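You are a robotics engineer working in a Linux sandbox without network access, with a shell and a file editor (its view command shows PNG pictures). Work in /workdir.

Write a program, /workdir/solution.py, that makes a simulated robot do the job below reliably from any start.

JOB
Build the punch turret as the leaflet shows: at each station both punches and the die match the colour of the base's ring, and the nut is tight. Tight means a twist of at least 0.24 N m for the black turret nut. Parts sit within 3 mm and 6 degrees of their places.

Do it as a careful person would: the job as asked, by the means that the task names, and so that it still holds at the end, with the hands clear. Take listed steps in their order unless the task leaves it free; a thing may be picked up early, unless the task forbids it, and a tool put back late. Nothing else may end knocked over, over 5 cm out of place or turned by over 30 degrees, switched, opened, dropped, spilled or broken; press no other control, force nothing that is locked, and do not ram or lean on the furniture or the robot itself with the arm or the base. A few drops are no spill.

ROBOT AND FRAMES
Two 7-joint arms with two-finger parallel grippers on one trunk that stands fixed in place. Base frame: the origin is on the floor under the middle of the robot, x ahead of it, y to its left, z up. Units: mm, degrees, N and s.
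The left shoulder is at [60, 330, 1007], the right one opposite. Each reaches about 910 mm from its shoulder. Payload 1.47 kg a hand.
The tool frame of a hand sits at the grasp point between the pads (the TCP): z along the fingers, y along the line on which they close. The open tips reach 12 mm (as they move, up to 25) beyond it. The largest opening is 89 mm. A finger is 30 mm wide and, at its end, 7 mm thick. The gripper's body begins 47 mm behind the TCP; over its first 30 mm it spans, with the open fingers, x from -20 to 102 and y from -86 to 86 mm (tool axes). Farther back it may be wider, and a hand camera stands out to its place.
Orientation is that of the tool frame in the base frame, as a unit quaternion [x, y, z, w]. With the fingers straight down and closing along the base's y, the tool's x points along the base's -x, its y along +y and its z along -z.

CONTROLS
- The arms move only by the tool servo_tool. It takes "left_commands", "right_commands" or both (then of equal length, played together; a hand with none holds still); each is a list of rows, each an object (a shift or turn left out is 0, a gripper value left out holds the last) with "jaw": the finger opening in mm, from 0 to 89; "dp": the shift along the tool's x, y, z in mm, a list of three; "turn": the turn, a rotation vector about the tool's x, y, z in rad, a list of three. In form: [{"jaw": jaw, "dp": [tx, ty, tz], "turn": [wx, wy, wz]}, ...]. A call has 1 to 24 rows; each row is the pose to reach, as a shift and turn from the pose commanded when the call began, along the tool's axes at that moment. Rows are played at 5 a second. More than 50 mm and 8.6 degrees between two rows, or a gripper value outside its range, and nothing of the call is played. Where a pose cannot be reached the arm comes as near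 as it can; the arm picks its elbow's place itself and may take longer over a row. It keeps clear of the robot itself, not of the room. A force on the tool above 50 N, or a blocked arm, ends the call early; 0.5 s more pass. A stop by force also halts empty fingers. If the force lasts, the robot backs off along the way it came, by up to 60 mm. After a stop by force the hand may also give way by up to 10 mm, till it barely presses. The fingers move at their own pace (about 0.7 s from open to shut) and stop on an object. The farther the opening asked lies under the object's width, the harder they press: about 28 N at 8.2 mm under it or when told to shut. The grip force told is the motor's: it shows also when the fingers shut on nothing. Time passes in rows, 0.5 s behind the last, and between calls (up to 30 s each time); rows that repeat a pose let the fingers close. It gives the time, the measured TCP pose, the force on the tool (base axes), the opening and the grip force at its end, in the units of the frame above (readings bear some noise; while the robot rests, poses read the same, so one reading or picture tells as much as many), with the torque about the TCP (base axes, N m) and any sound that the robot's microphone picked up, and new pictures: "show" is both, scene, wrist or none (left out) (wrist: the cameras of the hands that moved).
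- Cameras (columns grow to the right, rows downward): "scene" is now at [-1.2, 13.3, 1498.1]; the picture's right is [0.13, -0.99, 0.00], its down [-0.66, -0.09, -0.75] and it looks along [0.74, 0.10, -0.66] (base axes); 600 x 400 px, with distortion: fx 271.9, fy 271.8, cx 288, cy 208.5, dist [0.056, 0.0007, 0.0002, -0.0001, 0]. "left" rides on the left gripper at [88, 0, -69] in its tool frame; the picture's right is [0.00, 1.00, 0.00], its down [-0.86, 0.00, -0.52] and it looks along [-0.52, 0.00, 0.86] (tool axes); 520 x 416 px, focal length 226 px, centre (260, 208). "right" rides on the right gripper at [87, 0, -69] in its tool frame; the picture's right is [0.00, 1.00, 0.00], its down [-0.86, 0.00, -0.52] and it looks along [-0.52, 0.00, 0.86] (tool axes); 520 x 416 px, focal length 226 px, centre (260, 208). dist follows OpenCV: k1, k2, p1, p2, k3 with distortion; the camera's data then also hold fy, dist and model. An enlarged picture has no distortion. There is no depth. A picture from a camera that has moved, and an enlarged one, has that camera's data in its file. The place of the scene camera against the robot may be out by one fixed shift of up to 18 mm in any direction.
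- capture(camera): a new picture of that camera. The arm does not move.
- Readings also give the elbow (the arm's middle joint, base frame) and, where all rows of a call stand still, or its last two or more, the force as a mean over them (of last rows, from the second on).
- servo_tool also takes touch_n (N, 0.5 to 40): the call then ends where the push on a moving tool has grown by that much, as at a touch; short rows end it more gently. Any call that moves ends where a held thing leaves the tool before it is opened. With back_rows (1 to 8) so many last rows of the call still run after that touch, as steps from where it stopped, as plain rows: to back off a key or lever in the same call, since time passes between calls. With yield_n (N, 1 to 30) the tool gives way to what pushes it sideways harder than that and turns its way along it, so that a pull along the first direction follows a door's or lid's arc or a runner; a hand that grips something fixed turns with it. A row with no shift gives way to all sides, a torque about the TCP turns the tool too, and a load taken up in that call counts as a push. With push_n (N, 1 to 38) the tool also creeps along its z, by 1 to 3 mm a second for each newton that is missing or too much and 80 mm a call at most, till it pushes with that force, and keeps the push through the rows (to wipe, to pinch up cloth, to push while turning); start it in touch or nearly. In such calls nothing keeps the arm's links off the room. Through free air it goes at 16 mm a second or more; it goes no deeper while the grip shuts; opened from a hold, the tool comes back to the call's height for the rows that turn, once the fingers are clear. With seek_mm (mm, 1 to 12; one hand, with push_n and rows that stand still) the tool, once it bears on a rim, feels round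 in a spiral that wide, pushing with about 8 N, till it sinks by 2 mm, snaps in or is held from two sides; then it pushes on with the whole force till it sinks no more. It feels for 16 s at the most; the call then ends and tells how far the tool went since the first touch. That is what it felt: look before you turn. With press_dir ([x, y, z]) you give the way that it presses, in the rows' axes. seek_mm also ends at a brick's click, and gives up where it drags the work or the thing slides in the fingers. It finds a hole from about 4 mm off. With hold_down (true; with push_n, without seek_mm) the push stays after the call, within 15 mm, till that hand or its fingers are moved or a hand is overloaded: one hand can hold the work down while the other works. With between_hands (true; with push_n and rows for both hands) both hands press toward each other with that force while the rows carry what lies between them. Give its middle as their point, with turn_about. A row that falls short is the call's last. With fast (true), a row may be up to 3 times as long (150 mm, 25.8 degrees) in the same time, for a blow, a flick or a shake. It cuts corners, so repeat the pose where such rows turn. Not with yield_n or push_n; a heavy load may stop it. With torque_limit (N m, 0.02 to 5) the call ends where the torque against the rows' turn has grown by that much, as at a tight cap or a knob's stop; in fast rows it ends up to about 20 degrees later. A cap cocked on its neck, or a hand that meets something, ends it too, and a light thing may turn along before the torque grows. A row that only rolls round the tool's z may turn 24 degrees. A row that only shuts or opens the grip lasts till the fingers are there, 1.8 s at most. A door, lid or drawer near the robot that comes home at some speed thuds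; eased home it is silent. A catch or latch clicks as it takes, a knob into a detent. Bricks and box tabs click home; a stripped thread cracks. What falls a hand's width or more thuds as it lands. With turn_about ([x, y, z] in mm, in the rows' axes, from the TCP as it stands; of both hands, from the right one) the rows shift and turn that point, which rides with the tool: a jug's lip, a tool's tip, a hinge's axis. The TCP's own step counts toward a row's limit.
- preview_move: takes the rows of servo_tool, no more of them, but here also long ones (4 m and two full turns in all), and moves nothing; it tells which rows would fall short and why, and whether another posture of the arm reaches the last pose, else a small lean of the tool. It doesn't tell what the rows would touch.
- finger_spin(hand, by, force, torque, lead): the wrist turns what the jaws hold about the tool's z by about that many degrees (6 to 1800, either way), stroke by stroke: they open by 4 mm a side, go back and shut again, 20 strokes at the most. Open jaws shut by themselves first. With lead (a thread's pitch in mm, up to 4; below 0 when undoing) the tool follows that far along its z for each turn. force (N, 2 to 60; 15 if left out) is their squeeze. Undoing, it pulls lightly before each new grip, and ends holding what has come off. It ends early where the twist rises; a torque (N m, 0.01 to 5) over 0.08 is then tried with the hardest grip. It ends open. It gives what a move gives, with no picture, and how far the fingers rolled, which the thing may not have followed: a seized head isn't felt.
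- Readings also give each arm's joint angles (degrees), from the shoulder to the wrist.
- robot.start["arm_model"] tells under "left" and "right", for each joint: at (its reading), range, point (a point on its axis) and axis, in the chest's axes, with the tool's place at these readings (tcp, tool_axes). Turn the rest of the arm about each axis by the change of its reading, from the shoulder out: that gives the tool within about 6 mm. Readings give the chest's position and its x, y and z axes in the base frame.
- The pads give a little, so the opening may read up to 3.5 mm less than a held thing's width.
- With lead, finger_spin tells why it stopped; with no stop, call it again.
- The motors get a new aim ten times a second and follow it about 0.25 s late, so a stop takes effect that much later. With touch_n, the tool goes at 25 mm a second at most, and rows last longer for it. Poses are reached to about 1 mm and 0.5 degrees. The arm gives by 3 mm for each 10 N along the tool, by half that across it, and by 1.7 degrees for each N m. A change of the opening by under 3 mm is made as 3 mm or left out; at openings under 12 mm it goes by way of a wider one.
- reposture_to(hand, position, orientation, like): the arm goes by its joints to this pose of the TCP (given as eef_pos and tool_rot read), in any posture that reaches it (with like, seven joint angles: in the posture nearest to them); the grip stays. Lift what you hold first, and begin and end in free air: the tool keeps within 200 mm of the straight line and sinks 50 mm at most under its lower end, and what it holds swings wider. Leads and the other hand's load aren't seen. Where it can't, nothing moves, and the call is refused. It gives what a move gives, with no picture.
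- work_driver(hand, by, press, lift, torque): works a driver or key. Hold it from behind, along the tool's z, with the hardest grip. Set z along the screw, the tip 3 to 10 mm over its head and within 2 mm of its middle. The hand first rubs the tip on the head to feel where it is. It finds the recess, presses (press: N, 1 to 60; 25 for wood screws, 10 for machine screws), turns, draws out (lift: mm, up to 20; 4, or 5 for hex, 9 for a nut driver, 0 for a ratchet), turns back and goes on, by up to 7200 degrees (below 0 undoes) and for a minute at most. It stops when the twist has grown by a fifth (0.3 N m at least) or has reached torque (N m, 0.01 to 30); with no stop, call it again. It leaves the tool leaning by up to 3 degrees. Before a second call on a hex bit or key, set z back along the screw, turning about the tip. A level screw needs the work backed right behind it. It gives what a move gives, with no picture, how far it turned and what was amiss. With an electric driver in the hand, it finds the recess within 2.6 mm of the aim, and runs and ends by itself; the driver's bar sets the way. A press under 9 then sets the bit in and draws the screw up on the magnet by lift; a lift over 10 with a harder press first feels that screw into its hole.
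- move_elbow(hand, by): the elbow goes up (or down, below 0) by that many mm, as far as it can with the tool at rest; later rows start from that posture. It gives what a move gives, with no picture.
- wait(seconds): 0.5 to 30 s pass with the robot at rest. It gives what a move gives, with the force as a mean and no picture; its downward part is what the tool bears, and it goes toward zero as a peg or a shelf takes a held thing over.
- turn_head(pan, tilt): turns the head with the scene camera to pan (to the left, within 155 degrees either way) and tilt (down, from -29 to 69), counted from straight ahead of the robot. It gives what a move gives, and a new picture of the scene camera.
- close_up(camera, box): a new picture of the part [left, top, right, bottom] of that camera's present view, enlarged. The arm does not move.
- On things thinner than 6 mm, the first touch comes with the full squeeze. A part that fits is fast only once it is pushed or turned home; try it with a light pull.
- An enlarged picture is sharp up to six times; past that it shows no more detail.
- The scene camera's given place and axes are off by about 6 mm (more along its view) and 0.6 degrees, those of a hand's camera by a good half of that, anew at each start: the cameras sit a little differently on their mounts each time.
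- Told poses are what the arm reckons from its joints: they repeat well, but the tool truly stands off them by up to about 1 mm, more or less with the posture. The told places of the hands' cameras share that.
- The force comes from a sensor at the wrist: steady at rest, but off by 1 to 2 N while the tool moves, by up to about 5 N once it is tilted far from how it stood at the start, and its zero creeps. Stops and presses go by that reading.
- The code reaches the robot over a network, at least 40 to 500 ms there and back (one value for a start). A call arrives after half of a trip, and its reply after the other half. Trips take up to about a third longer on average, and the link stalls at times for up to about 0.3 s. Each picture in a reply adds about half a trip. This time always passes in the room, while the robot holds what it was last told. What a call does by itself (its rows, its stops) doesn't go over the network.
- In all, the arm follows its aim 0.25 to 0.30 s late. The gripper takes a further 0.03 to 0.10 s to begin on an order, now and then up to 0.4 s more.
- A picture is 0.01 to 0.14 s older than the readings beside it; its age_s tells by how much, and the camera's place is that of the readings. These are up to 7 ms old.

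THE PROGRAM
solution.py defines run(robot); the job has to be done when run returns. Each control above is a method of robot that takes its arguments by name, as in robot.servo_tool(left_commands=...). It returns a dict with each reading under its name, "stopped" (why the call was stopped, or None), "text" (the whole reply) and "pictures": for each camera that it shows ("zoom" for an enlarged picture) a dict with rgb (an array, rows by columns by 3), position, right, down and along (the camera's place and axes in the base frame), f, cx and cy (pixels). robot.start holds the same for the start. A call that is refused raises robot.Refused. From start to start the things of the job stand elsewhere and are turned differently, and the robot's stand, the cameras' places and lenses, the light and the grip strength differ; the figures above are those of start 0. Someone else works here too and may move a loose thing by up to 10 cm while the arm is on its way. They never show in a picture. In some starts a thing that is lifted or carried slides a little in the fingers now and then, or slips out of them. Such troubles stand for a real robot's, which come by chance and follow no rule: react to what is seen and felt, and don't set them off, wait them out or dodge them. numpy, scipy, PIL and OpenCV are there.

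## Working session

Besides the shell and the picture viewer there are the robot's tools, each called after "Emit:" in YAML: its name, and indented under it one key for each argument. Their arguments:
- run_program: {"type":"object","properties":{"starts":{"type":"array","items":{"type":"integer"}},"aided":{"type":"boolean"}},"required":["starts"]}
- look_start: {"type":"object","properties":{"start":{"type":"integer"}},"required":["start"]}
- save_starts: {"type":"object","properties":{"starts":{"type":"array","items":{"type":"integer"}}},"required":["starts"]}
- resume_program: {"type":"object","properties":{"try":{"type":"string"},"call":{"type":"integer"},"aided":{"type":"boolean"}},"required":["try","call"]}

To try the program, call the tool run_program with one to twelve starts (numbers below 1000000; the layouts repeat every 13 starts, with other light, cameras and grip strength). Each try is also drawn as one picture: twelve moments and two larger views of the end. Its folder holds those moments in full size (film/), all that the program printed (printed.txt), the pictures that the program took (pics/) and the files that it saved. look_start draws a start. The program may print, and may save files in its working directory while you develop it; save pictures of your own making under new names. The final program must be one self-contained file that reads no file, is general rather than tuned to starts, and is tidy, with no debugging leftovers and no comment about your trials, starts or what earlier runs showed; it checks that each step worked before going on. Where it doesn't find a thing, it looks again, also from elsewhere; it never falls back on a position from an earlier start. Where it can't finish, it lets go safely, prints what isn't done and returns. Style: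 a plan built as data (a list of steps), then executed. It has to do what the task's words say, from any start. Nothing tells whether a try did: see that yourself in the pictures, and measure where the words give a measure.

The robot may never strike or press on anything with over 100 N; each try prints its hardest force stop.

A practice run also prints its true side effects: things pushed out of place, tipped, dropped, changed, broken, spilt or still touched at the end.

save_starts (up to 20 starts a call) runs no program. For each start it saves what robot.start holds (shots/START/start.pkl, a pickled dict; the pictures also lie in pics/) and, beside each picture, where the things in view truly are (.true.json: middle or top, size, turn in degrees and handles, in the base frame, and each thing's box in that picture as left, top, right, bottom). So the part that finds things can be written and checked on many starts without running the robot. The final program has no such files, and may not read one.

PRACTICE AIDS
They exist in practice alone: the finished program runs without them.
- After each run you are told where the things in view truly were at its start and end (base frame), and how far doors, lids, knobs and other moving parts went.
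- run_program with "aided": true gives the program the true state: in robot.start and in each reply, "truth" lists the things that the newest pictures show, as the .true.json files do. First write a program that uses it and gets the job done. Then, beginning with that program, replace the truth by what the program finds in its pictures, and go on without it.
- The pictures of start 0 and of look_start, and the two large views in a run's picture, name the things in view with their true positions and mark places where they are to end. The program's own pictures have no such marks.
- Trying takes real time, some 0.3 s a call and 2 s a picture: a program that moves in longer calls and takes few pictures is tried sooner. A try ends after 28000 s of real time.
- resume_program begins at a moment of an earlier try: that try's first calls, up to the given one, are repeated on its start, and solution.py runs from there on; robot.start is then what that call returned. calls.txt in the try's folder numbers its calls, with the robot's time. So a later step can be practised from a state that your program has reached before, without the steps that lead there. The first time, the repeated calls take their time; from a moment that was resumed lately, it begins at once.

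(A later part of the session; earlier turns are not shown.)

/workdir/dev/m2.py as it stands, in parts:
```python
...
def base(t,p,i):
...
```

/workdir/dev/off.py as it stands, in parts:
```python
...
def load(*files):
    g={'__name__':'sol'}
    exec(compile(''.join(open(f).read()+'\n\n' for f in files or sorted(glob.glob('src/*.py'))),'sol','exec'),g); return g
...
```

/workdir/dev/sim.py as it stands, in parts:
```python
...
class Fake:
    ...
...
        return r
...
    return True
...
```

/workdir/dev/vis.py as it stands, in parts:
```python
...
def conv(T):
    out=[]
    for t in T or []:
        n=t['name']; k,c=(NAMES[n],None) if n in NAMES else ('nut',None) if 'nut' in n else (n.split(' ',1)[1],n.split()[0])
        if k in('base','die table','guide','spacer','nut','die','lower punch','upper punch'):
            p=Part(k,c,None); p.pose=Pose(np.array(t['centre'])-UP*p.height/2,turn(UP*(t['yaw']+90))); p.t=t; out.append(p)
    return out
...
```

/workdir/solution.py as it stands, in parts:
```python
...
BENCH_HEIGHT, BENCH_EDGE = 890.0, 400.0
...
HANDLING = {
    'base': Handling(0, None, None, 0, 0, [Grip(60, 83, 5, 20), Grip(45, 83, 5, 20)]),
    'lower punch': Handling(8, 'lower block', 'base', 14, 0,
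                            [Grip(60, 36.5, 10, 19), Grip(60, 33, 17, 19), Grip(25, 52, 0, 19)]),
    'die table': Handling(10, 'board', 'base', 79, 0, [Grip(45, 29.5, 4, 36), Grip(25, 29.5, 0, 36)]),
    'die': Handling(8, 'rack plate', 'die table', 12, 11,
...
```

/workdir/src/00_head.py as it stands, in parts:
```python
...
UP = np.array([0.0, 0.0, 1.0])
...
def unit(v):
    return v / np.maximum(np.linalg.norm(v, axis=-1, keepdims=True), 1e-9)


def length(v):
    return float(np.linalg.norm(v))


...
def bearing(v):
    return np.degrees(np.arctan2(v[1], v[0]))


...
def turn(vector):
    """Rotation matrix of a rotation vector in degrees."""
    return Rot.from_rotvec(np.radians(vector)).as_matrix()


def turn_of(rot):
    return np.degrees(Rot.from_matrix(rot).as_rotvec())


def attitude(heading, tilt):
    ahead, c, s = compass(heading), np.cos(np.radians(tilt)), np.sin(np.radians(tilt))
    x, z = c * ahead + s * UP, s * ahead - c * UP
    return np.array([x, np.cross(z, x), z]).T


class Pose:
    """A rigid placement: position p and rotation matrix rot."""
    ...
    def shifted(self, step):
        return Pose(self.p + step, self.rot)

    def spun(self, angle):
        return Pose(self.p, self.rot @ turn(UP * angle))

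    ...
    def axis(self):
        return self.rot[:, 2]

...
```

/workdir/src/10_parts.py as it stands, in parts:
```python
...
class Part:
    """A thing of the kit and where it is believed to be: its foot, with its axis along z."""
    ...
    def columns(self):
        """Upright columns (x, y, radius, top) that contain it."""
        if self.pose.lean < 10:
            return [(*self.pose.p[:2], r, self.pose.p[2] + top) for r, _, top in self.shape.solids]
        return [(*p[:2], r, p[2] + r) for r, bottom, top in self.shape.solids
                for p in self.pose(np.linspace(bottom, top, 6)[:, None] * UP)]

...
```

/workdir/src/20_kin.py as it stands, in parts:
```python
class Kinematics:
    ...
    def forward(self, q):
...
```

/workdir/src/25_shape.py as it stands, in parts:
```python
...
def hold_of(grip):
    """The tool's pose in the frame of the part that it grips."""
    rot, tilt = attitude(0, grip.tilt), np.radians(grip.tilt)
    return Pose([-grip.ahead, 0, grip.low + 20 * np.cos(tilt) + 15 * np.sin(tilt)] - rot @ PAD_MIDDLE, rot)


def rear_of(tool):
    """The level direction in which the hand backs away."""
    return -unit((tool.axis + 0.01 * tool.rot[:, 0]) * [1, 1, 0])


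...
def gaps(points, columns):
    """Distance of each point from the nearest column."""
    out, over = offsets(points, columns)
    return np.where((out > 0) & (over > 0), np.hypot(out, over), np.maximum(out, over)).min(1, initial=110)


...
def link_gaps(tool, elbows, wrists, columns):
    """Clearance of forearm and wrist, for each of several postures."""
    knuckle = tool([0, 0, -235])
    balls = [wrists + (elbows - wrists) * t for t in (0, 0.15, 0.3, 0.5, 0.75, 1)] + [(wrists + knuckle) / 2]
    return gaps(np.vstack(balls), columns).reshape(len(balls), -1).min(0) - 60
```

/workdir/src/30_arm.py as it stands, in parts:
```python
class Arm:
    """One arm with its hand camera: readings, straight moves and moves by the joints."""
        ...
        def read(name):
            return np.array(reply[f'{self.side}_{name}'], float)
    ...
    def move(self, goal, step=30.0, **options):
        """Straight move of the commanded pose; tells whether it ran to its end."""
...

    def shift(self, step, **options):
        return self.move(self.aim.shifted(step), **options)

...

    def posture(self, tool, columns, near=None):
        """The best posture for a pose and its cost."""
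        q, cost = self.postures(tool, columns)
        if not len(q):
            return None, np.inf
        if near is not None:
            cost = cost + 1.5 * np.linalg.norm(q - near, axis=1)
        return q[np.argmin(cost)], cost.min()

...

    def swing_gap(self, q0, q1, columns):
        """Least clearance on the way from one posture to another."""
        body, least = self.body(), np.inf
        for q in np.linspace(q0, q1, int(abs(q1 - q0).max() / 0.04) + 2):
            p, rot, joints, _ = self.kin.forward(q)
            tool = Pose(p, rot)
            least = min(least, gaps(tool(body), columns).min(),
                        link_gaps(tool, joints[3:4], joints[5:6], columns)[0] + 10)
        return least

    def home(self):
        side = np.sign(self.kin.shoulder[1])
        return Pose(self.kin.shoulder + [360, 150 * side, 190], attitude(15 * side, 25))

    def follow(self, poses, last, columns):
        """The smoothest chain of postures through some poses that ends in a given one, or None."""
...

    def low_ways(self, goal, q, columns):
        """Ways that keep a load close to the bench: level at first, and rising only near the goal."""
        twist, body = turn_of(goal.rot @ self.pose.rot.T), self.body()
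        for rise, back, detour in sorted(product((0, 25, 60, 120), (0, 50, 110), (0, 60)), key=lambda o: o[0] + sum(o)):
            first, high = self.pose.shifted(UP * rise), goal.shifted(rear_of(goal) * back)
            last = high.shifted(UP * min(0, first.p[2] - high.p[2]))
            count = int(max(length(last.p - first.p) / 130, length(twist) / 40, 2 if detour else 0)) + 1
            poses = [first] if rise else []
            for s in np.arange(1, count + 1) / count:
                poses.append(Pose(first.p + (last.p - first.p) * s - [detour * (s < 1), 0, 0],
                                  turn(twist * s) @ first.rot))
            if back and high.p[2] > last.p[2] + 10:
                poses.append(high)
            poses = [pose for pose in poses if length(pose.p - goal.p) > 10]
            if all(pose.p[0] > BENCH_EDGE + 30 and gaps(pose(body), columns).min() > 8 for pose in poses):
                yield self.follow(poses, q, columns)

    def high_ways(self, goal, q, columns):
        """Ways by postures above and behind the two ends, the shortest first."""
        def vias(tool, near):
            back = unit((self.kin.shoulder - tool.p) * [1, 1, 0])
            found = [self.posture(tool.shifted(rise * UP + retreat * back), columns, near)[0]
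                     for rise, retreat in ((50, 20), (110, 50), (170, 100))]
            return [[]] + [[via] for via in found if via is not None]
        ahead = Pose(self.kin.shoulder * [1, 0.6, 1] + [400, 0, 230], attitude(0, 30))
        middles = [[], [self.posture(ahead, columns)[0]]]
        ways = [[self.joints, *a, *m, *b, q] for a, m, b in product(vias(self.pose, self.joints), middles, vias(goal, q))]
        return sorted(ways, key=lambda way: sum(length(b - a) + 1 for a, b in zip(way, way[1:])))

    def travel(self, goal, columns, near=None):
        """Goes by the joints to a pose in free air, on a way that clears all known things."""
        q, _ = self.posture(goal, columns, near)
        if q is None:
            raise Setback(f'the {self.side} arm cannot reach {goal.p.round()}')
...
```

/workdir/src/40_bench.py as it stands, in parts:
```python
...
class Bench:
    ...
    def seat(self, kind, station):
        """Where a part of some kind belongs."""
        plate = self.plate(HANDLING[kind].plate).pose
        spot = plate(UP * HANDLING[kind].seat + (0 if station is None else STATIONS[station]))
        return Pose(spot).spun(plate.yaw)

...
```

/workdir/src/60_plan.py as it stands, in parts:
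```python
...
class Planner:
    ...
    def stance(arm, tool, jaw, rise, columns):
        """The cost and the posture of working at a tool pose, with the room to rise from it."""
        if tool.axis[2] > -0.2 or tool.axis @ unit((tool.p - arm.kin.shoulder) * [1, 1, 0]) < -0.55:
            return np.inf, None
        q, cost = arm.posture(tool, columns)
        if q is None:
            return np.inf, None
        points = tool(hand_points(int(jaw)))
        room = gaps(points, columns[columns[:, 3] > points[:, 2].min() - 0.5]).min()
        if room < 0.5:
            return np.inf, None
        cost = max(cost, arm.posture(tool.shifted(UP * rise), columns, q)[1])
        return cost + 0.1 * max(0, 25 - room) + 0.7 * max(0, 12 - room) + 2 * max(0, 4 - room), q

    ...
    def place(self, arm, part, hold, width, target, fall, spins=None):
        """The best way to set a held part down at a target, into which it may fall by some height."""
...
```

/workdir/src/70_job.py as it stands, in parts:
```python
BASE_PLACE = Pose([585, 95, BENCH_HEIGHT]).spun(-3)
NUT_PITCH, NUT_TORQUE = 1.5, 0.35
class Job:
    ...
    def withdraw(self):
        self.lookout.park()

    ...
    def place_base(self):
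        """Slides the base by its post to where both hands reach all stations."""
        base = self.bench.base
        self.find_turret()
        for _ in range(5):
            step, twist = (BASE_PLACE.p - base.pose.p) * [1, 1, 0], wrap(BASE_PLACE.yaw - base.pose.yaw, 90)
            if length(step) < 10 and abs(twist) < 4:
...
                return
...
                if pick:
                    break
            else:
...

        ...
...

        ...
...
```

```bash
                base.pose = Pose(base.pose.p).spun(BASE_PLACE.yaw - twist)
                return
            for share in (1, 0.5):
                goal = base.pose.shifted(step * share).spun(twist * share)
                pick = self.planner.transfer(base, goal, 0, [0])
                if pick:
                    break
            else:
                raise Setback('no hand can get at the post')
            arm = self.grip(base, pick)
            height, unloaded = arm.aim.p[2], arm.force[2]
            for _ in range(6):
                missing = 11 - (unloaded - arm.force[2])
                if abs(missing) > 1.5:
                    arm.shift(UP * missing / 4)
            arm.move(Pose([*goal.p[:2], base.pose.p[2]]).spun(goal.yaw) * base.pose.inverse() * arm.aim, step=4)
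            arm.shift(UP * (height - arm.aim.p[2]))
            self.release(arm)
            base.pose = Pose([*base.pose.p[:2], BENCH_HEIGHT]).spun(base.pose.yaw)
            self.lookout.sight(arm, base, 20, ON_LEVEL)
        raise Setback('the base does not stay in its place')

    def grip(self, part, pick):
        """Closes a hand on a part, looking at it on the way and again just before; gives the arm."""
        arm, planned = pick.arm, part.pose
        slack = STANDING if part.pose.lean < 5 else TUMBLED
        self.lookout.park(but=arm)
        arm.set_jaw(pick.width + 16)
        tool = part.pose * pick.hold
        standoff = UP * 55 + rear_of(tool) * 35 if tool.rot[2, 0] > 0 else UP * 90
        arm.travel(tool.shifted(standoff), self.bench.columns(), pick.posture)
        arm.rest()
        self.lookout.sight(arm, part, 20, slack)
        if length(part.pose.p - planned.p) > 8:
            raise Setback(f'the {part} has shifted')
        arm.move((part.pose * pick.hold).shifted(UP * 25))
        arm.move(part.pose * pick.hold, touch_n=6)
        self.lookout.sight(arm, part, 12, slack)
        if arm.settle(part.pose * pick.hold, within=0.8) > 3:
            raise Setback(f'something is in the way of the hand at the {part}')
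        arm.set_jaw(0)
        if abs(arm.width - pick.width) > 4:
            raise Setback(f'the hand did not close on the {part}')
        grasp = arm.pose.inverse() * part.pose
        centred = grasp.shifted([0, -grasp(UP * pick.hold(PAD_MIDDLE)[2])[1], 0])
        arm.load, arm.grasp, arm.load_width = part, centred, arm.width
        return arm

    def lift(self, arm):
        """Lifts the load straight out of whatever it is in or on."""
        part = arm.load
        if not arm.shift(UP * (self.bench.lift_needed(part, part.pose) + 18), step=12):
            raise Setback(f'the {part} is stuck')

    def lower(self, arm, height):
        """Lowers the load until its foot is at a height or bears on something; gives how far it stays over it."""
        for _ in range(2):
            if arm.shift(UP * (height - arm.load.pose.p[2]), step=4, touch_n=6) or arm.load.pose.p[2] < height + 4.5:
                break
        return arm.load.pose.p[2] - height

    def release(self, arm):
        """Opens the hand and draws it back."""
        arm.load = None
        arm.set_jaw(arm.width + 8)
        rear = rear_of(arm.pose) * (arm.pose.rot[2, 0] > 0)
        arm.shift(UP * 12 + rear * 12)
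        arm.shift(UP * 35 + rear * 35)
        arm.rest()

    def set_aside(self, arm, rest=None):
        """Sets the load down on free bench."""
        part, hold = arm.load, arm.grasp.inverse()
        for pose in [rest] if rest else self.planner.rests(part):
            place = self.planner.place(arm, part, hold, arm.width, pose, 6)
            if place:
                arm.travel(pose.spun(place.spin).shifted(UP * 20) * hold, self.bench.columns(part), place.posture)
                self.lower(arm, pose.p[2] - 4)
                self.release(arm)
                part.lost = True
                return
        raise Setback(f'there is no room to set the {part} down')

    def fetch(self, part, seat):
        """Picks a part up for its seat, first moving it to a better place or attitude if need be; gives the arm."""
        fall = HANDLING[part.kind].fall
        for _ in range(3):
            if part.lost:
                self.lookout.search(part)
            self.bench.rest_on_level(part)
            flipped = part.pose.lean > 135
            pick, rest = None if flipped else self.planner.transfer(part, seat, fall), None
            for rest in islice(self.planner.rests(part), 0 if pick else 18):
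                pick = self.planner.transfer(part, rest, 6, flipped=flipped)
                before, part.pose = part.pose, rest
                onward = pick and self.planner.transfer(part, seat, fall)
                part.pose = before
                if onward:
                    break
            if not pick:
                part.lost = True
                raise Setback(f'no hand can get at the {part}')
            arm = self.grip(part, pick)
            self.lift(arm)
            if not rest:
                return arm
            self.set_aside(arm, rest)
        raise Setback(f'the {part} does not come to rest where it can be taken')

    def insert(self, arm, seat):
        """Brings the load over its seat and lowers it home; seat() gives the seat as it is known by then."""
        bench, part = self.bench, arm.load
        fall = HANDLING[part.kind].fall
        place = self.planner.place(arm, part, arm.grasp.inverse(), arm.width, seat(), fall)
        if not place:
            self.set_aside(arm)
            raise Setback(f'the {part} cannot be fitted as it was held')
        entry = bench.lift_needed(part, seat())

        def tool(height):
            return seat().spun(place.spin).shifted(UP * height) * arm.grasp.inverse()

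        def take_aim():
            arm.rest()
            view = arm.look([bench.turret()[0], part], 12)
            return self.lookout.sight_load(arm, view), self.lookout.sight_turret(arm, view)

        hover, columns = tool(entry + HOVER + 8), bench.columns(part)
        if part.kind in PLATES:
            stages = [tool(15).shifted(rear_of(hover) * back) for back in (175, 200)]
            stages += [stage.shifted(UP * 60) for stage in stages]
        else:
            stages = [hover.shifted(rear_of(hover) * back + UP * up) for back, up in ((55, 10), (20, 20))]
        stages = [stage for stage in stages if gaps(stage(arm.body()), columns).min() > 10
                  and arm.posture(stage, columns)[0] is not None]
        arm.travel((stages + [hover])[0], columns, place.posture)
        if not take_aim()[1]:
            bench.turret()[0].lost = True
            raise Setback('the turret is not where it was')
        if part.kind in PLATES:
            arm.travel(tool(entry + HOVER + 5), bench.columns(part), place.posture)
        for _ in range(3):
            arm.move(tool(entry + HOVER))
            for _ in range(3):
                if not take_aim()[0]:
                    raise Setback(f'the {part} cannot be made out in the hand')
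                miss = length((tool(0)(arm.grasp.p) - part.pose.p)[:2])
                arm.settle(tool(entry + 5), arm.grasp.p)
                if miss < 1.5:
                    break
            drop = self.planner.shortfall(part, tool(0), arm.width) if fall else 0
            if drop > fall:
                raise Setback(f'the {part} has slid too far in the hand')
            if self.seat_load(arm, seat().p[2], drop, entry):
                return place.spin
            self.lift(arm)
        raise Setback(f'the {part} does not go into its seat')

    def seat_load(self, arm, height, drop, entry):
        """Lowers the load to some drop over its seat, feeling for the hole if need be; tells whether it is in."""
        part, spare = arm.load, 0 if drop else 3
        enough = height + min(drop + 2.5, max(entry - 3, 2.5))
        self.lower(arm, height + drop - spare)
        if part.pose.p[2] > enough:
            arm.servo(3 * [{}], push_n=10, seek_mm=4, press_dir=list(-arm.pose.rot[2]))
            arm.aim = arm.pose
        arm.rest()
        self.lookout.sight_load(arm, arm.look([part], 12))
        return part.pose.p[2] < enough + 1

    def square_load(self, arm, yaw):
        """Turns a plate that is held on the post until its stations line up with those below."""
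        part = arm.load
        for _ in range(3):
            twist = wrap(yaw - part.pose.yaw, 90)
            if abs(twist) < 0.4:
                return
            height = part.pose.p[2]
            arm.shift(UP * 4)
            arm.move(part.pose.spun(twist) * part.pose.inverse() * arm.aim)
            self.lower(arm, height - 2)
            self.lookout.sight_load(arm, arm.look([part], 12))

    def is_seated(self, arm, part, seat):
        """Looks whether a part sits where it belongs."""
        view = arm.look([part, self.bench.turret()[0]], 10)
        self.lookout.sight_turret(arm, view)
        if not self.bench.match([part], view, 10, STANDING):
            part.lost = True
            return False
        miss, twist = part.pose.p - seat().p, wrap(part.pose.yaw - seat().yaw, 90)
        if length(miss[:2]) > 2.5 or abs(miss[2]) > 2.5 or part.pose.lean > 5 or part.kind in PLATES and abs(twist) > 1.2:
            return False
        part.pose = seat().spun(twist) if part.kind in PLATES else seat()
        return True

    def fit(self, kind, station=None):
        """Puts a part of some kind in its place, at a station in the colour of its ring."""
        colour = None if station is None else self.colours[station]
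        spares = [part for part in self.bench.parts if (part.kind, part.colour) == (kind, colour) and not part.fitted]
        part = self.chosen.setdefault((kind, station), min(spares, key=lambda part: (part.lost, part.pose.p[1])))
        seat = partial(self.bench.seat, kind, station)
        self.find_turret()
        arm = next((arm for arm in self.arms if arm.load), None)
        if not arm and part.lost:
            self.lookout.search(part)
        if not arm and length(part.pose.p - seat().p) < 4:
            viewer = self.lookout.go_and_see(part.pose(UP * part.height))
            part.fitted = bool(viewer) and self.is_seated(viewer, part, seat)
        if not part.fitted:
            arm = arm or self.fetch(part, seat())
            self.insert(arm, seat)
            if kind in PLATES:
                self.square_load(arm, seat().yaw)
            self.release(arm)
            part.pose = Pose([*part.pose.p[:2], seat().p[2]], part.pose.rot)
            part.fitted = self.is_seated(arm, part, seat)
        if not part.fitted:
            raise Setback(f'the {part} does not sit right')

    def tighten(self):
        """Spins the nut down onto the guide until it takes the torque."""
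        bench, nut = self.bench, self.bench.plate('nut')
        guide = bench.plate('guide')
        down = guide.pose.p[2] + guide.height

        def tool(arm):
            return Pose([*guide.pose.p[:2], nut.pose.p[2] + 29], attitude(bearing(guide.pose.p - arm.kin.shoulder), 0))
        arm = min(self.arms, key=lambda arm: arm.posture(tool(arm), bench.columns())[1])
        self.lookout.park(but=arm)
        arm.set_jaw(55)
        aside = rear_of(tool(arm)) * 55 + UP * 10
        if length(arm.pose.p - tool(arm).p) > 15:
            arm.travel(tool(arm).shifted(aside), bench.columns())
        tight = False
        for _ in range(6):
            arm.move(tool(arm), touch_n=6)
            arm.settle(tool(arm))
            arm.note(self.robot.finger_spin(hand=arm.side, by=900, force=20, torque=NUT_TORQUE))
            arm.aim, tight = arm.pose, 'torque' in arm.stopped
            arm.set_jaw(55)
            self.lookout.sight(arm, nut, 10, (0.5, 0.5, 5, 1, 1, 1))
            if tight:
                break
        arm.shift(aside)
        if not tight or nut.pose.p[2] > down + 2:
            raise Setback('the nut is not down tight')

    def recover(self):
        """Brings the hands into free air after a setback."""
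        for arm in self.arms:
            if length(arm.pose.p - arm.home().p) < 15:
                continue
            arm.rest()
            if arm.load is self.bench.base:
                self.release(arm)
            elif arm.load:
                self.lift(arm)
            else:
                if arm.width < 40:
                    arm.set_jaw(45)
                arm.shift(UP * 45, touch_n=10)

    def let_go(self):
        """Sets down whatever is held, and clears the hands."""
        for arm in self.arms:
            if arm.load:
                self.set_aside(arm)
        self.withdraw()
E
cat > src/90_run.py <<'E'
Step = namedtuple('Step', 'title action arguments', defaults=[()])
STATION_NAMES = ('far left', 'near left', 'near right', 'far right')
ATTEMPTS = 8


def at_stations(kind, order):
    return [Step(f'fit the {kind} at the {STATION_NAMES[station]}', Job.fit, (kind, station)) for station in order]


PLAN = [
    Step('calibrate the right hand camera', Job.calibrate, ('right',)),
    Step('calibrate the left hand camera', Job.calibrate, ('left',)),
    Step('find the parts', Job.survey),
    Step('bring the base within reach', Job.place_base),
    Step('read the colours of the rings', Job.read_rings),
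    *at_stations('lower punch', (3, 1, 2, 0)),
    Step('fit the die table', Job.fit, ('die table',)),
    *at_stations('die', (3, 1, 2, 0)),
    Step('fit the spacer', Job.fit, ('spacer',)),
    Step('fit the guide', Job.fit, ('guide',)),
    Step('put the nut on', Job.fit, ('nut',)),
    Step('tighten the nut', Job.tighten),
    *at_stations('upper punch', (0, 3, 1, 2)),
    Step('withdraw the hands', Job.withdraw),
]


def attempt(job, action, *arguments):
    """Carries an action out; tells whether it worked."""
    try:
        action(job, *arguments)
        return True
    except (Setback, job.robot.Refused) as setback:
        print(f'Setback: {setback}')
        return False


def carry_out(job, step):
    for _ in range(ATTEMPTS):
        if attempt(job, step.action, *step.arguments):
            return True
        attempt(job, Job.recover)
    return False


def run(robot):
    job = Job(robot)
    for number, step in enumerate(PLAN):
        if not carry_out(job, step):
            attempt(job, Job.let_go)
            print('Not done:', '; '.join(step.title for step in PLAN[number:]))
            return
    print('The turret is built.')
E
python3 - <<'E'
s=open('/workdir/src/00_head.py').read()
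s=s.replace("from functools import lru_cache\nfrom itertools import product","from functools import lru_cache, partial\nfrom itertools import islice, product")
open('/workdir/src/00_head.py','w').write(s)
s=open('/workdir/src/40_bench.py').read()
s=s.replace('''    def lift_needed(''','''    def rest_on_level(self, part):
        """Raises a part that seems to be sunk a little into what it rests on."""
        points = part.pose(part.hull())
        lowest = points[np.argmin(points[:, 2])]
        sunk = self.level(lowest, part)[2] - lowest[2]
        if 0 < sunk < 4:
            part.pose = part.pose.shifted(UP * sunk)

    def lift_needed(''')
s=s.replace("def level(self, spot):","def level(self, spot, *skip):").replace("x, y, radius, top = self.columns().T","x, y, radius, top = self.columns(*skip).T")
open('/workdir/src/40_bench.py','w').write(s)
s=open('/workdir/src/60_plan.py').read()
s=s.replace("self.bench.level(spot) for","self.bench.level(spot, part) for").replace("self.bench.level(point)[2]","self.bench.level(point, part)[2]")
open('/workdir/src/60_plan.py','w').write(s)
E
cat > dev/sim.py <<'E'
# kinematic dry run with perfect perception
import sys; sys.path.insert(0,'dev')
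from vis import *
import time
class Refused(Exception): pass
class Fake:
    Refused=Refused
    def __init__(s,n):
        s.start=start(n); s.st={}; s.n=0; s.warn=[]
        for side in('left','right'):
            k=Kinematics(s.start,side); q=np.radians(s.start[side+'_joint angles']); p,R,_,_=k.forward(q); s.st[side]=[k,q,Pose(p,R),88.8]
    def reply(s,stopped=None):
        r={'stopped':stopped,'text':''}; s.n+=1
        for side,(k,q,P,w) in s.st.items(): r.update({side+'_eef_pos':P.p,side+'_tool_rot':Rot.from_matrix(P.rot).as_quat(),side+'_joint angles':np.degrees(q),side+'_contact_force':[0,0,0],side+'_gripper_width':w})
        return r
    def wait(s,seconds): return s.reply()
    def finger_spin(s,**k): s.job.bench.plate('nut').pose.p[2]=1096; return s.reply('torque')
    def reposture_to(s,hand,position,like,orientation):
        s.st[hand][1]=np.radians(like); s.st[hand][2]=Pose(position,Rot.from_quat(orientation).as_matrix()); s.sw+=1; return s.reply()
    def servo_tool(s,**k):
        side='left' if 'left_commands' in k else 'right'; S=s.st[side]; P0=S[2]
        for r in k[side+'_commands']:
            if 'jaw' in r: S[3]=r['jaw'] or s.width
            if 'dp' in r:
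                S[2]=P0*Pose(r['dp'],turn(np.degrees(r['turn']))); Q=S[0].postures(S[2].p,S[2].rot)[0]
                if not len(Q): s.warn.append('unreachable'); continue
                d=np.linalg.norm(Q-S[1],axis=1); S[1]=Q[d.argmin()]
                if d.min()>.8: s.warn.append(f'jump {d.min():.1f}')
        return s.reply()
def setup(n):
    R=Fake(n); R.sw=0; job=Job(R); R.job=job; B=job.bench; L=job.lookout
    T=conv(json.load(open(glob.glob(f'shots/{n}/pics/*scene*.true.json')[0]))['things']); sp=[q for q in T if q.kind=='spacer'][0]; T.append(Part('nut',None,Pose(sp.pose([0,80,0]))))
    for p in B.parts:
        q=[q for q in T if (q.kind,q.colour)==(p.kind,p.colour)]
        if not q: print('missing',p); return None,None
        T.remove(q[0]); p.pose=Pose([*q[0].pose.p[:2],890+HANDLING[p.kind].stock],q[0].pose.rot)
    B.lay_out_fixtures(); job.colours=['red','green','red','green']
    for a in job.arms: a.look=lambda *a,**k:None; a.note(R.reply()); a.aim=a.pose
    B.match=lambda *a,**k:True
    def search(p): p.lost=False; p.pose=R.rest or p.pose
    L.search=search; R.rest=None; sa=job.set_aside
    def set_aside(arm,rest=None): sa(arm,rest); R.rest=rest; R.info.append('relay')
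    job.set_aside=set_aside; g=job.grip
    def grip(part,pick): R.width=pick.width; R.info.append(f'{pick.arm.side[0]} t{(part.pose*pick.hold).inverse().lean-180:.0f} h{bearing((part.pose*pick.hold).axis):.0f} c{pick.cost:.1f}'); return g(part,pick)
    job.grip=grip; sl=job.seat_load
    def seat_load(arm,h,drop,entry): R.info.append(f'h{bearing(arm.pose.axis):.0f} d{drop:.0f}'); return sl(arm,h,drop,entry)
    job.seat_load=seat_load
    def lower(arm,h): arm.shift(UP*(h+(3 if not HANDLING[arm.load.kind].fall else 0)-arm.load.pose.p[2])); return 0
    job.lower=lower
    return R,job
def dry(R,job,steps,show=True):
    for st in steps:
        if st.action in(Job.calibrate,Job.survey,Job.read_rings): continue
        R.info=[]; R.warn=[]; R.sw=0; t=time.time(); ok=attempt(job,st.action,*st.arguments)
        if show or not ok or R.warn or 'relay' in R.info: print(f'{st.title[-28:]:28}','' if ok else 'FAIL',R.info,set(R.warn) or '',R.sw,f'{time.time()-t:.0f}s')
        if not ok: return False
    return True
if __name__=='__main__':
    for n in map(int,sys.argv[2:]):
        R,job=setup(n)
        if R: job.withdraw(); print('start',n,job.bench.base.pose.p,job.bench.base.pose.yaw); dry(R,job,PLAN,sys.argv[1]=='v')
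E
python3 dev/sim.py v 0
```

```text
start 0 [602. 111. 890.] 0.0
bring the base within reach   ['l t-60 h-90 c1.8']  1 0sTraceback (most recent call last):
  File "/workdir/dev/sim.py", line 61, in <module>
    if R: job.withdraw(); print('start',n,job.bench.base.pose.p,job.bench.base.pose.yaw); dry(R,job,PLAN,sys.argv[1]=='v')
                                                                                          ~~~^^^^^^^^^^^^^^^^^^^^^^^^^^^^^
  File "/workdir/dev/sim.py", line 54, in dry
    R.info=[]; R.warn=[]; R.sw=0; t=time.time(); ok=attempt(job,st.action,*st.arguments)
                                                    ~~~~~~~^^^^^^^^^^^^^^^^^^^^^^^^^^^^^
  File "sol", line 1549, in attempt
  File "sol", line 1458, in fit
  File "sol", line 1351, in fetch
  File "sol", line 1299, in lift
TypeError: Arm.shift() got multiple values for argument 'step'
```

```bash
cd /workdir && python3 - <<'E'
s=open('/workdir/src/30_arm.py').read()
s=s.replace('''    def shift(self, step, **options):
        return self.move(self.aim.shifted(step), **options)''','''    def shift(self, offset, **options):
        return self.move(self.aim.shifted(offset), **options)''')
open('/workdir/src/30_arm.py','w').write(s)
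E
python3 dev/sim.py v 0
```

```text
start 0 [602. 111. 890.] 0.0
bring the base within reach   ['l t-60 h-90 c1.8']  1 0s
lower punch at the far right  ['r t-60 h-8 c5.6', 'h112 d0']  8 3s
lower punch at the near left  ['l t-60 h-38 c1.9', 'h-48 d0']  8 1s
ower punch at the near right  ['r t-60 h92 c1.9', 'h42 d0'] {'jump 0.9'} 8 2s
 lower punch at the far left  ['l t-60 h-48 c4.9', 'h-118 d0']  6 3s
fit the die table             ['l t-45 h-116 c5.1', 'h-23 d0']  7 1s
fit the die at the far right  ['r t-60 h102 c8.8', 'h107 d8']  6 3s
fit the die at the near left  ['l t-60 h-38 c4.4', 'h-53 d8']  8 2s
it the die at the near right  ['r t-60 h112 c3.9', 'h42 d8']  7 3s
fit the die at the far left   ['l t-60 h-58 c5.7', 'h-113 d8']  6 3s
fit the spacer                ['l t-45 h-16 c5.4', 'h-23 d0']  9 1s
fit the guide                 ['l t-45 h54 c5.0', 'h-33 d0']  10 1s
put the nut on                ['l t-45 h-10 c1.5', 'h-23 d0']  8 1s
tighten the nut               []  2 0s
 upper punch at the far left  ['r t-50 h72 c11.4', 'h42 d1']  6 3s
upper punch at the far right  ['r t-60 h82 c8.7', 'h97 d1']  8 3s
upper punch at the near left  ['l t-60 h2 c3.3', 'h-48 d1']  9 2s
pper punch at the near right  ['r t-60 h62 c3.2', 'h37 d1']  6 2s
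withdraw the hands            []  1 0s
```

```bash
cd /workdir && python3 - <<'E'
s=open('/workdir/src/60_plan.py').read()
s=s.replace('''        if tool.axis[2] > -0.2 or tool.axis @ unit((tool.p - arm.kin.shoulder) * [1, 1, 0]) < -0.55:
''','''        outward = tool.axis @ unit((tool.p - arm.kin.shoulder) * [1, 1, 0])
        if tool.axis[2] > -0.2 or outward < -0.55:
''').replace("cost = max(cost, arm.posture(tool.shifted(UP * rise), columns, q)[1])","cost = max(cost, arm.posture(tool.shifted(UP * rise), columns, q)[1]) + 1 - outward")
open('/workdir/src/60_plan.py','w').write(s)
E
cat > dev/s2.py <<'E'
from sim import *
R,job=setup(7); B=job.bench; P=job.planner
for x,y,yaw in [(555,95,-3),(570,95,-3),(585,95,-3),(570,80,-3),(570,110,-3),(570,95,-12),(570,95,6),(555,80,-3)]:
    R,job=setup(7); B=job.bench; P=job.planner; B.base.pose=Pose([x,y,890]).spun(yaw); out=[]
    for st in PLAN:
        if st.action is not Job.fit: continue
        kind,station=(*st.arguments,None)[:2]; part=[p for p in B.parts if p.kind==kind and not p.fitted][0]; seat=B.seat(kind,station); how=HANDLING[kind]
        if station in(0,3):
            c=[min((getattr(P.place(a,part,hold_of(g),g.width,seat,how.fall),'cost',99) for g in how.grips[:2 if kind=='upper punch' else 1])) for a in job.arms]; out.append(f'{kind[0]}{station} {c[0]:4.1f}/{c[1]:4.1f}')
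        part.pose=seat; part.fitted=True
    a=job.arms[0]; t=Pose([x,y,1130],attitude(bearing(B.base.pose.p-a.kin.shoulder),0))
    print(x,y,yaw,' '.join(out),'spin %.1f'%a.posture(t,B.columns())[1])
E
python3 dev/s2.py
```

```text
555 95 -3 l3 11.3/ 7.3 l0  4.1/99.0 d3 20.9/ 5.2 d0  5.6/99.0 u0  7.3/10.3 u3 10.6/ 6.0 spin 0.0
570 95 -3 l3 11.4/ 8.1 l0  4.7/99.0 d3 22.2/ 5.5 d0  5.8/99.0 u0  8.0/10.3 u3 10.7/ 7.1 spin 0.0
585 95 -3 l3 11.9/ 6.4 l0  5.3/99.0 d3 23.6/ 5.7 d0  6.0/99.0 u0  9.0/10.3 u3 10.8/ 7.8 spin 1.1
570 80 -3 l3 12.4/10.0 l0  4.7/99.0 d3 24.0/ 5.4 d0  5.8/99.0 u0  7.8/10.3 u3 10.7/ 6.8 spin 0.3
570 110 -3 l3 11.1/ 4.4 l0  4.7/99.0 d3 20.4/ 5.5 d0  5.8/99.0 u0  8.3/10.3 u3 10.6/ 7.4 spin 0.0
570 95 -12 l3 10.7/ 8.5 l0  7.2/99.0 d3 18.4/ 4.8 d0  7.5/99.0 u0 10.3/10.4 u3 10.7/ 4.4 spin 0.0
570 95 6 l3 15.8/ 7.0 l0  3.6/99.0 d3 99.0/ 7.2 d0  5.2/99.0 u0  5.0/10.4 u3 10.5/ 9.7 spin 0.0
555 80 -3 l3 11.6/ 9.2 l0  4.1/99.0 d3 22.5/ 5.2 d0  5.5/99.0 u0  7.2/10.3 u3 10.6/ 6.0 spin 0.0
```

```bash
cd /workdir && python3 - <<'E'
s=open('/workdir/src/70_job.py').read()
s=s.replace("BASE_PLACE = Pose([585, 95, BENCH_HEIGHT])","BASE_PLACE = Pose([575, 100, BENCH_HEIGHT])").replace("if length(step) < 10 and abs(twist) < 4:","if length(step) < 15 and abs(twist) < 5:")
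open('/workdir/src/70_job.py','w').write(s)
s=open('/workdir/dev/sim.py').read()
s=s.replace("""    T=conv(json.load(open(glob.glob(f'shots/{n}/pics/*scene*.true.json')[0]))['things']); sp=[q for q in T if q.kind=='spacer'][0]; T""","""    T={}
    for f in glob.glob(f'shots/{n}/pics/*.true.json'):
        for t in json.load(open(f))['things']: T[tuple(t['centre'])]=t
    T=conv(T.values()); tb=[q for q in T if q.kind=='die table'][0]
    for k,d in(('guide',[170,0,0]),('spacer',[305,-40,0])):
        if not any(q.kind==k for q in T): T.append(Part(k,None,Pose(tb.pose(d),tb.pose.rot)))
    sp=[q for q in T if q.kind=='spacer'][0]; T""").replace("d.min()>.8","d.min()>1.1")
open('/workdir/dev/sim.py','w').write(s)
E
export OMP_NUM_THREADS=1 OPENBLAS_NUM_THREADS=1; (python3 dev/sim.py q 0 1 2 3 4 5 6 > dev/o0 2>&1 &  python3 dev/sim.py q 7 8 9 10 11 12 > dev/o1 2>&1; wait); cat dev/o0 dev/o1
```

```text
start 0 [602. 111. 890.] 0.0
start 1 [584.  91. 890.] -13.000000000000002
Setback: no clear way for the right arm to [ 585.   -0. 1010.]
lower punch at the far right FAIL ['r t-60 h22 c10.5'] {'jump 2.1'} 2 4s
start 2 [585. 110. 890.] 3.0000000000000004
lower punch at the near left  ['l t-60 h-38 c2.5', 'h-38 d0'] {'jump 1.8'} 8 1s
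Setback: no clear way for the left arm to [ 420.  480. 1197.]
ower punch at the near right FAIL ['r t-60 h82 c2.7']  0 1s
start 3 [645.  85. 890.] 17.0
Setback: no clear way for the left arm to [ 420.  480. 1197.]
lower punch at the far right FAIL ['r t-60 h-5 c6.3']  0 2s
start 4 [611.  87. 890.] 18.0
start 5 [663.  91. 890.] -9.0
start 6 [584. 109. 890.] -23.000000000000004
start 7 [619. 105. 890.] 5.0
start 8 [626.  99. 890.] 9.0
start 9 [652.  86. 890.] -6.000000000000001
lower punch at the far right  ['r t-60 h8 c6.4', 'h112 d0'] {'jump 1.3'} 6 2s
start 10 [616. 100. 890.] 3.0000000000000004
ower punch at the near right  ['r t-60 h8 c2.4', 'h42 d0'] {'jump 1.2'} 7 1s
start 11 [593.  94. 890.] -29.000000000000004
Setback: no clear way for the left arm to [ 497.  186. 1219.]
upper punch at the near left FAIL ['l t-60 h0 c3.5']  3 3s
start 12 [669. 103. 890.] 10.999999999999998
Setback: no clear way for the left arm to [ 420.  480. 1197.]
lower punch at the far right FAIL ['r t-60 h15 c10.5']  0 2s
```

```bash
cd /workdir && cat > dev/s3.py <<'E'
from sim import *
tr=Arm.travel
def travel(s,goal,columns,near=None):
    try: tr(s,goal,columns,near)
    except Setback:
        q,_=s.posture(goal,columns,near); print('from',s.pose.p,np.degrees(s.joints).round(),'to',goal.p,np.degrees(q).round(),'ends',s.swing_gap(s.joints,s.joints,columns),s.swing_gap(q,q,columns))
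        for nm,W in(('low',list(s.low_ways(goal,q,columns))[:5] if s.load else []),('high',s.high_ways(goal,q,columns)[:9])):
            for w in W: print(nm,w and [round(s.swing_gap(a,b,columns)) for a,b in zip(w,w[1:])],w and [np.degrees(v).round().astype(int).tolist() for v in w[1:2]])
        raise
Arm.travel=travel
for n in map(int,sys.argv[1:]):
    R,job=setup(n); job.withdraw(); dry(R,job,PLAN,False)
E
python3 dev/s3.py 1 3 11 | cut -c1-220
```

```text
from [ 554.11 -160.21  986.74] [ 116.   11. -108.  151.  -33.  -34.   30.] to [ 585.16   -0.45 1009.74] [ -24.   14.   51.  116.   73.   33. -108.] ends 17.965949609302015 15.007303893251322
low [7, -4, 11] [[82, -16, -55, 151, 27, -26, -32]]
low [7, 9, 16, 8] [[82, -16, -55, 151, 27, -26, -32]]
low [7, -4, 9] [[70, -18, -39, 147, 47, -20, -50]]
low [7, 20, 13, 12, 8] [[82, -16, -55, 151, 27, -26, -32]]
low [8, 17, 13, 14] [[66, -17, -36, 147, 43, -20, -45]]
high [-74] [[-24, 14, 51, 116, 73, 33, -108]]
high [-18, 15] [[-24, -8, 41, 118, 74, 52, -95]]
high [-18, 15] [[-9, -18, 21, 120, 69, 60, -88]]
high [-55, 15] [[-49, 8, 74, 117, 69, 37, -100]]
high [-30, -9] [[34, -48, -17, 154, -29, 15, 18]]
high [-9, 15] [[23, -28, 1, 109, -12, 71, 25]]
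high [-33, -7] [[63, -42, -47, 146, -85, 16, 60]]
high [18, -86] [[144, 18, -143, 148, -60, -29, 55]]
high [-30, 43, 15] [[34, -48, -17, 154, -29, 15, 18]]
Setback: no clear way for the right arm to [ 585.   -0. 1010.]
lower punch at the far right FAIL ['r t-60 h22 c10.5'] {'jump 2.1'} 2 6s
from [ 519.18  102.93 1045.24] [ 151.   29. -131.  143.  -65.   -0.   90.] to [ 420.1  480.1 1196.9] [-24. -33.  -1. 118.   4.  71. -10.] ends 16.07492607605147 60.0
high [-40] [[-24, -33, -1, 118, 4, 71, -10]]
high [-19, 60] [[-25, -33, 0, 109, 4, 79, -10]]
high [-7, 60] [[23, -28, 1, 109, -12, 71, 25]]
high [0, 60] [[-26, -32, 0, 97, 5, 90, -10]]
high [-40, 60] [[60, -47, -13, 137, -63, 54, 68]]
high [-42, 60] [[73, -40, -27, 139, -78, 52, 80]]
high [-46, 28] [[57, -28, -22, 140, -83, 35, 90]]
high [-2, 60] [[-27, -30, 0, 82, 5, 104, -10]]
high [-7, 60, 60] [[23, -28, 1, 109, -12, 71, 25]]
Setback: no clear way for the left arm to [ 420.  480. 1197.]
lower punch at the far right FAIL ['r t-60 h-5 c6.3']  0 2s
from [ 665.1   -71.   1066.74] [ 60.  25. -26.  92. -59.  29.  85.] to [ 497.45  186.13 1218.74] [  9. -33.  -2. 130.  53.  45. -68.] ends 18.023947492003117 42.15702429079994
low [18, 10, -2, 21, 60, 42] [[51, 21, -13, 79, -49, 41, 68]]
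high [-42] [[9, -33, -2, 130, 53, 45, -68]]
high [-30, 42] [[9, -36, -4, 125, 46, 51, -60]]
high [-11, 42] [[3, -37, -2, 116, 45, 61, -55]]
high [18, -23] [[46, 10, -5, 93, -58, 41, 75]]
high [-25, 42] [[23, -28, 1, 109, -12, 71, 25]]
high [18, -51] [[44, 17, -4, 92, -64, 37, 82]]
high [2, 42] [[5, -40, -6, 107, 40, 70, -48]]
high [18, -16, 42] [[46, 10, -5, 93, -58, 41, 75]]
high [-25, 60, 42] [[23, -28, 1, 109, -12, 71, 25]]
Setback: no clear way for the left arm to [ 497.  186. 1219.]
upper punch at the near left FAIL ['l t-60 h0 c3.5']  3 3s
```

```bash
cd /workdir && python3 - <<'E'
s=open('/workdir/src/30_arm.py').read()
a=s.index("    def swing_gap("); b=s.index("    def home(")
s=s[:a]+'''    def swing_gap(self, q0, q1, columns):
        """Least clearance on the way from one posture to another, or the first sign that there is none."""
        body, least = self.body(), np.inf
        for q in np.linspace(q0, q1, int(abs(q1 - q0).max() / 0.04) + 2):
            p, rot, joints, _ = self.kin.forward(q)
            tool = Pose(p, rot)
            gap = min(gaps(tool(body), columns).min(), link_gaps(tool, joints[3:4], joints[5:6], columns)[0] + 10)
            if gap < min(least - 3, 0) and np.isfinite(least):
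                return gap
            least = min(least, gap)
        return least

'''+s[b:]
a=s.index("    def low_ways("); b=s.index("    def travel(")
s=s[:a]+'''    def low_ways(self, goal, q, columns):
        """Ways that keep a load close to the bench: level at first, and rising only near the goal."""
        twist, body = turn_of(goal.rot @ self.pose.rot.T), self.body()
        rises = {0, 25, 60, 120, max(0, round(goal.p[2] - self.pose.p[2]))}
        for rise, back, detour in sorted(product(rises, (0, 50, 110), (0, 60)), key=lambda way: way[0] + sum(way)):
            first, high = self.pose.shifted(UP * rise), goal.shifted(rear_of(goal) * back)
            last = high.shifted(UP * min(0, first.p[2] - high.p[2]))
            count = int(max(length(last.p - first.p) / 130, length(twist) / 40, 2 if detour else 0)) + 1
            poses = [first] if rise > 10 else []
            for s in np.arange(1, count + 1) / count:
                poses.append(Pose(first.p + (last.p - first.p) * s - [detour * (s < 1), 0, 0],
                                  turn(twist * s) @ first.rot))
            if back and high.p[2] > last.p[2] + 10:
                poses.append(high)
            poses = [pose for pose in poses if length(pose.p - goal.p) > 10]
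            if all(pose.p[0] > BENCH_EDGE + 30 and gaps(pose(body), columns).min() > 8 for pose in poses):
                yield self.follow(poses, q, columns)

    def high_ways(self, goal, q, columns):
        """Ways by postures above and behind the two ends and high over the bench, the shortest first."""
        def exits(tool, near):
            back = unit((self.kin.shoulder - tool.p) * [1, 1, 0])
            above = [self.posture(tool.shifted(rise * UP + retreat * back), columns, near, 6)[0]
                     for rise, retreat in ((50, 20), (110, 0), (110, 60), (170, 100))]
            above = [[via] for via in above if via is not None]
            aloft = [self.posture(Pose(self.kin.shoulder * [1, y, 1] + [400, 0, z], rot), columns, near, 6)[0]
                     for y, z, rot in product((0.5, 1.2), (230, 350), (tool.rot, attitude(0, 30)))]
            return [[]] + above + [first + [via] for first in [[]] + above[1:2] for via in aloft if via is not None]
        yield [self.joints, q]
        ways = [[self.joints, *a, *b[::-1], q] for a, b in product(exits(self.pose, self.joints), exits(goal, q))]
        yield from sorted(ways, key=lambda way: sum(length(b - a) + 1 for a, b in zip(way, way[1:])))

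'''+s[b:]
s=s.replace("def posture(self, tool, columns, near=None):\n        \"\"\"The best posture for a pose and its cost.\"\"\"","def posture(self, tool, columns, near=None, pull=1.5):\n        \"\"\"The best posture for a pose and its cost, which may include the joints' way from another.\"\"\"").replace("cost = cost + 1.5 * np.linalg.norm(q - near, axis=1)","cost = cost + pull * np.linalg.norm(q - near, axis=1)")
open('/workdir/src/30_arm.py','w').write(s)
s=open('/workdir/dev/sim.py').read()
a=s.index("                S[2]=P0*Pose(r['dp']"); b=s.index("        return s.reply()\ndef setup")
s=s[:a]+"""                S[2]=P0*Pose(r['dp'],turn(np.degrees(r['turn']))); q=S[1].copy()
                for it in range(30):
                    p,Rm,pts,ax=S[0].forward(q); e=np.r_[(S[2].p-p)/200,np.radians(turn_of(S[2].rot@Rm.T))]; J=np.vstack([np.cross(ax,p-pts).T/200,ax.T]); q=np.clip(q+J.T@np.linalg.solve(J@J.T+1e-3*np.eye(6),e),S[0].low,S[0].high)
                    if length(e)<1e-3: break
                if length(e)>.005: s.warn.append('unreachable')
                if length(q-S[1])>.7: s.warn.append(f'jump {length(q-S[1]):.1f}')
                S[1]=q
"""+s[b:]
open('/workdir/dev/sim.py','w').write(s)
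E
export OMP_NUM_THREADS=1 OPENBLAS_NUM_THREADS=1; (python3 dev/sim.py q 0 1 2 3 4 5 6 > dev/o0 2>&1 &  python3 dev/sim.py q 7 8 9 10 11 12 > dev/o1 2>&1; wait); cat dev/o0 dev/o1
```

```text
start 0 [602. 111. 890.] 0.0
start 1 [584.  91. 890.] -13.000000000000002
start 2 [585. 110. 890.] 3.0000000000000004
start 3 [645.  85. 890.] 17.0
start 4 [611.  87. 890.] 18.0
start 5 [663.  91. 890.] -9.0
start 6 [584. 109. 890.] -23.000000000000004
start 7 [619. 105. 890.] 5.0
start 8 [626.  99. 890.] 9.0
start 9 [652.  86. 890.] -6.000000000000001
fit the guide                 ['l t-45 h-27 c5.9', 'h-33 d0'] {'jump 0.8'} 10 1s
start 10 [616. 100. 890.] 3.0000000000000004
fit the die at the near left  ['l t-60 h-42 c4.0', 'h-48 d8'] {'jump 0.8'} 7 2s
start 11 [593.  94. 890.] -29.000000000000004
start 12 [669. 103. 890.] 10.999999999999998
```

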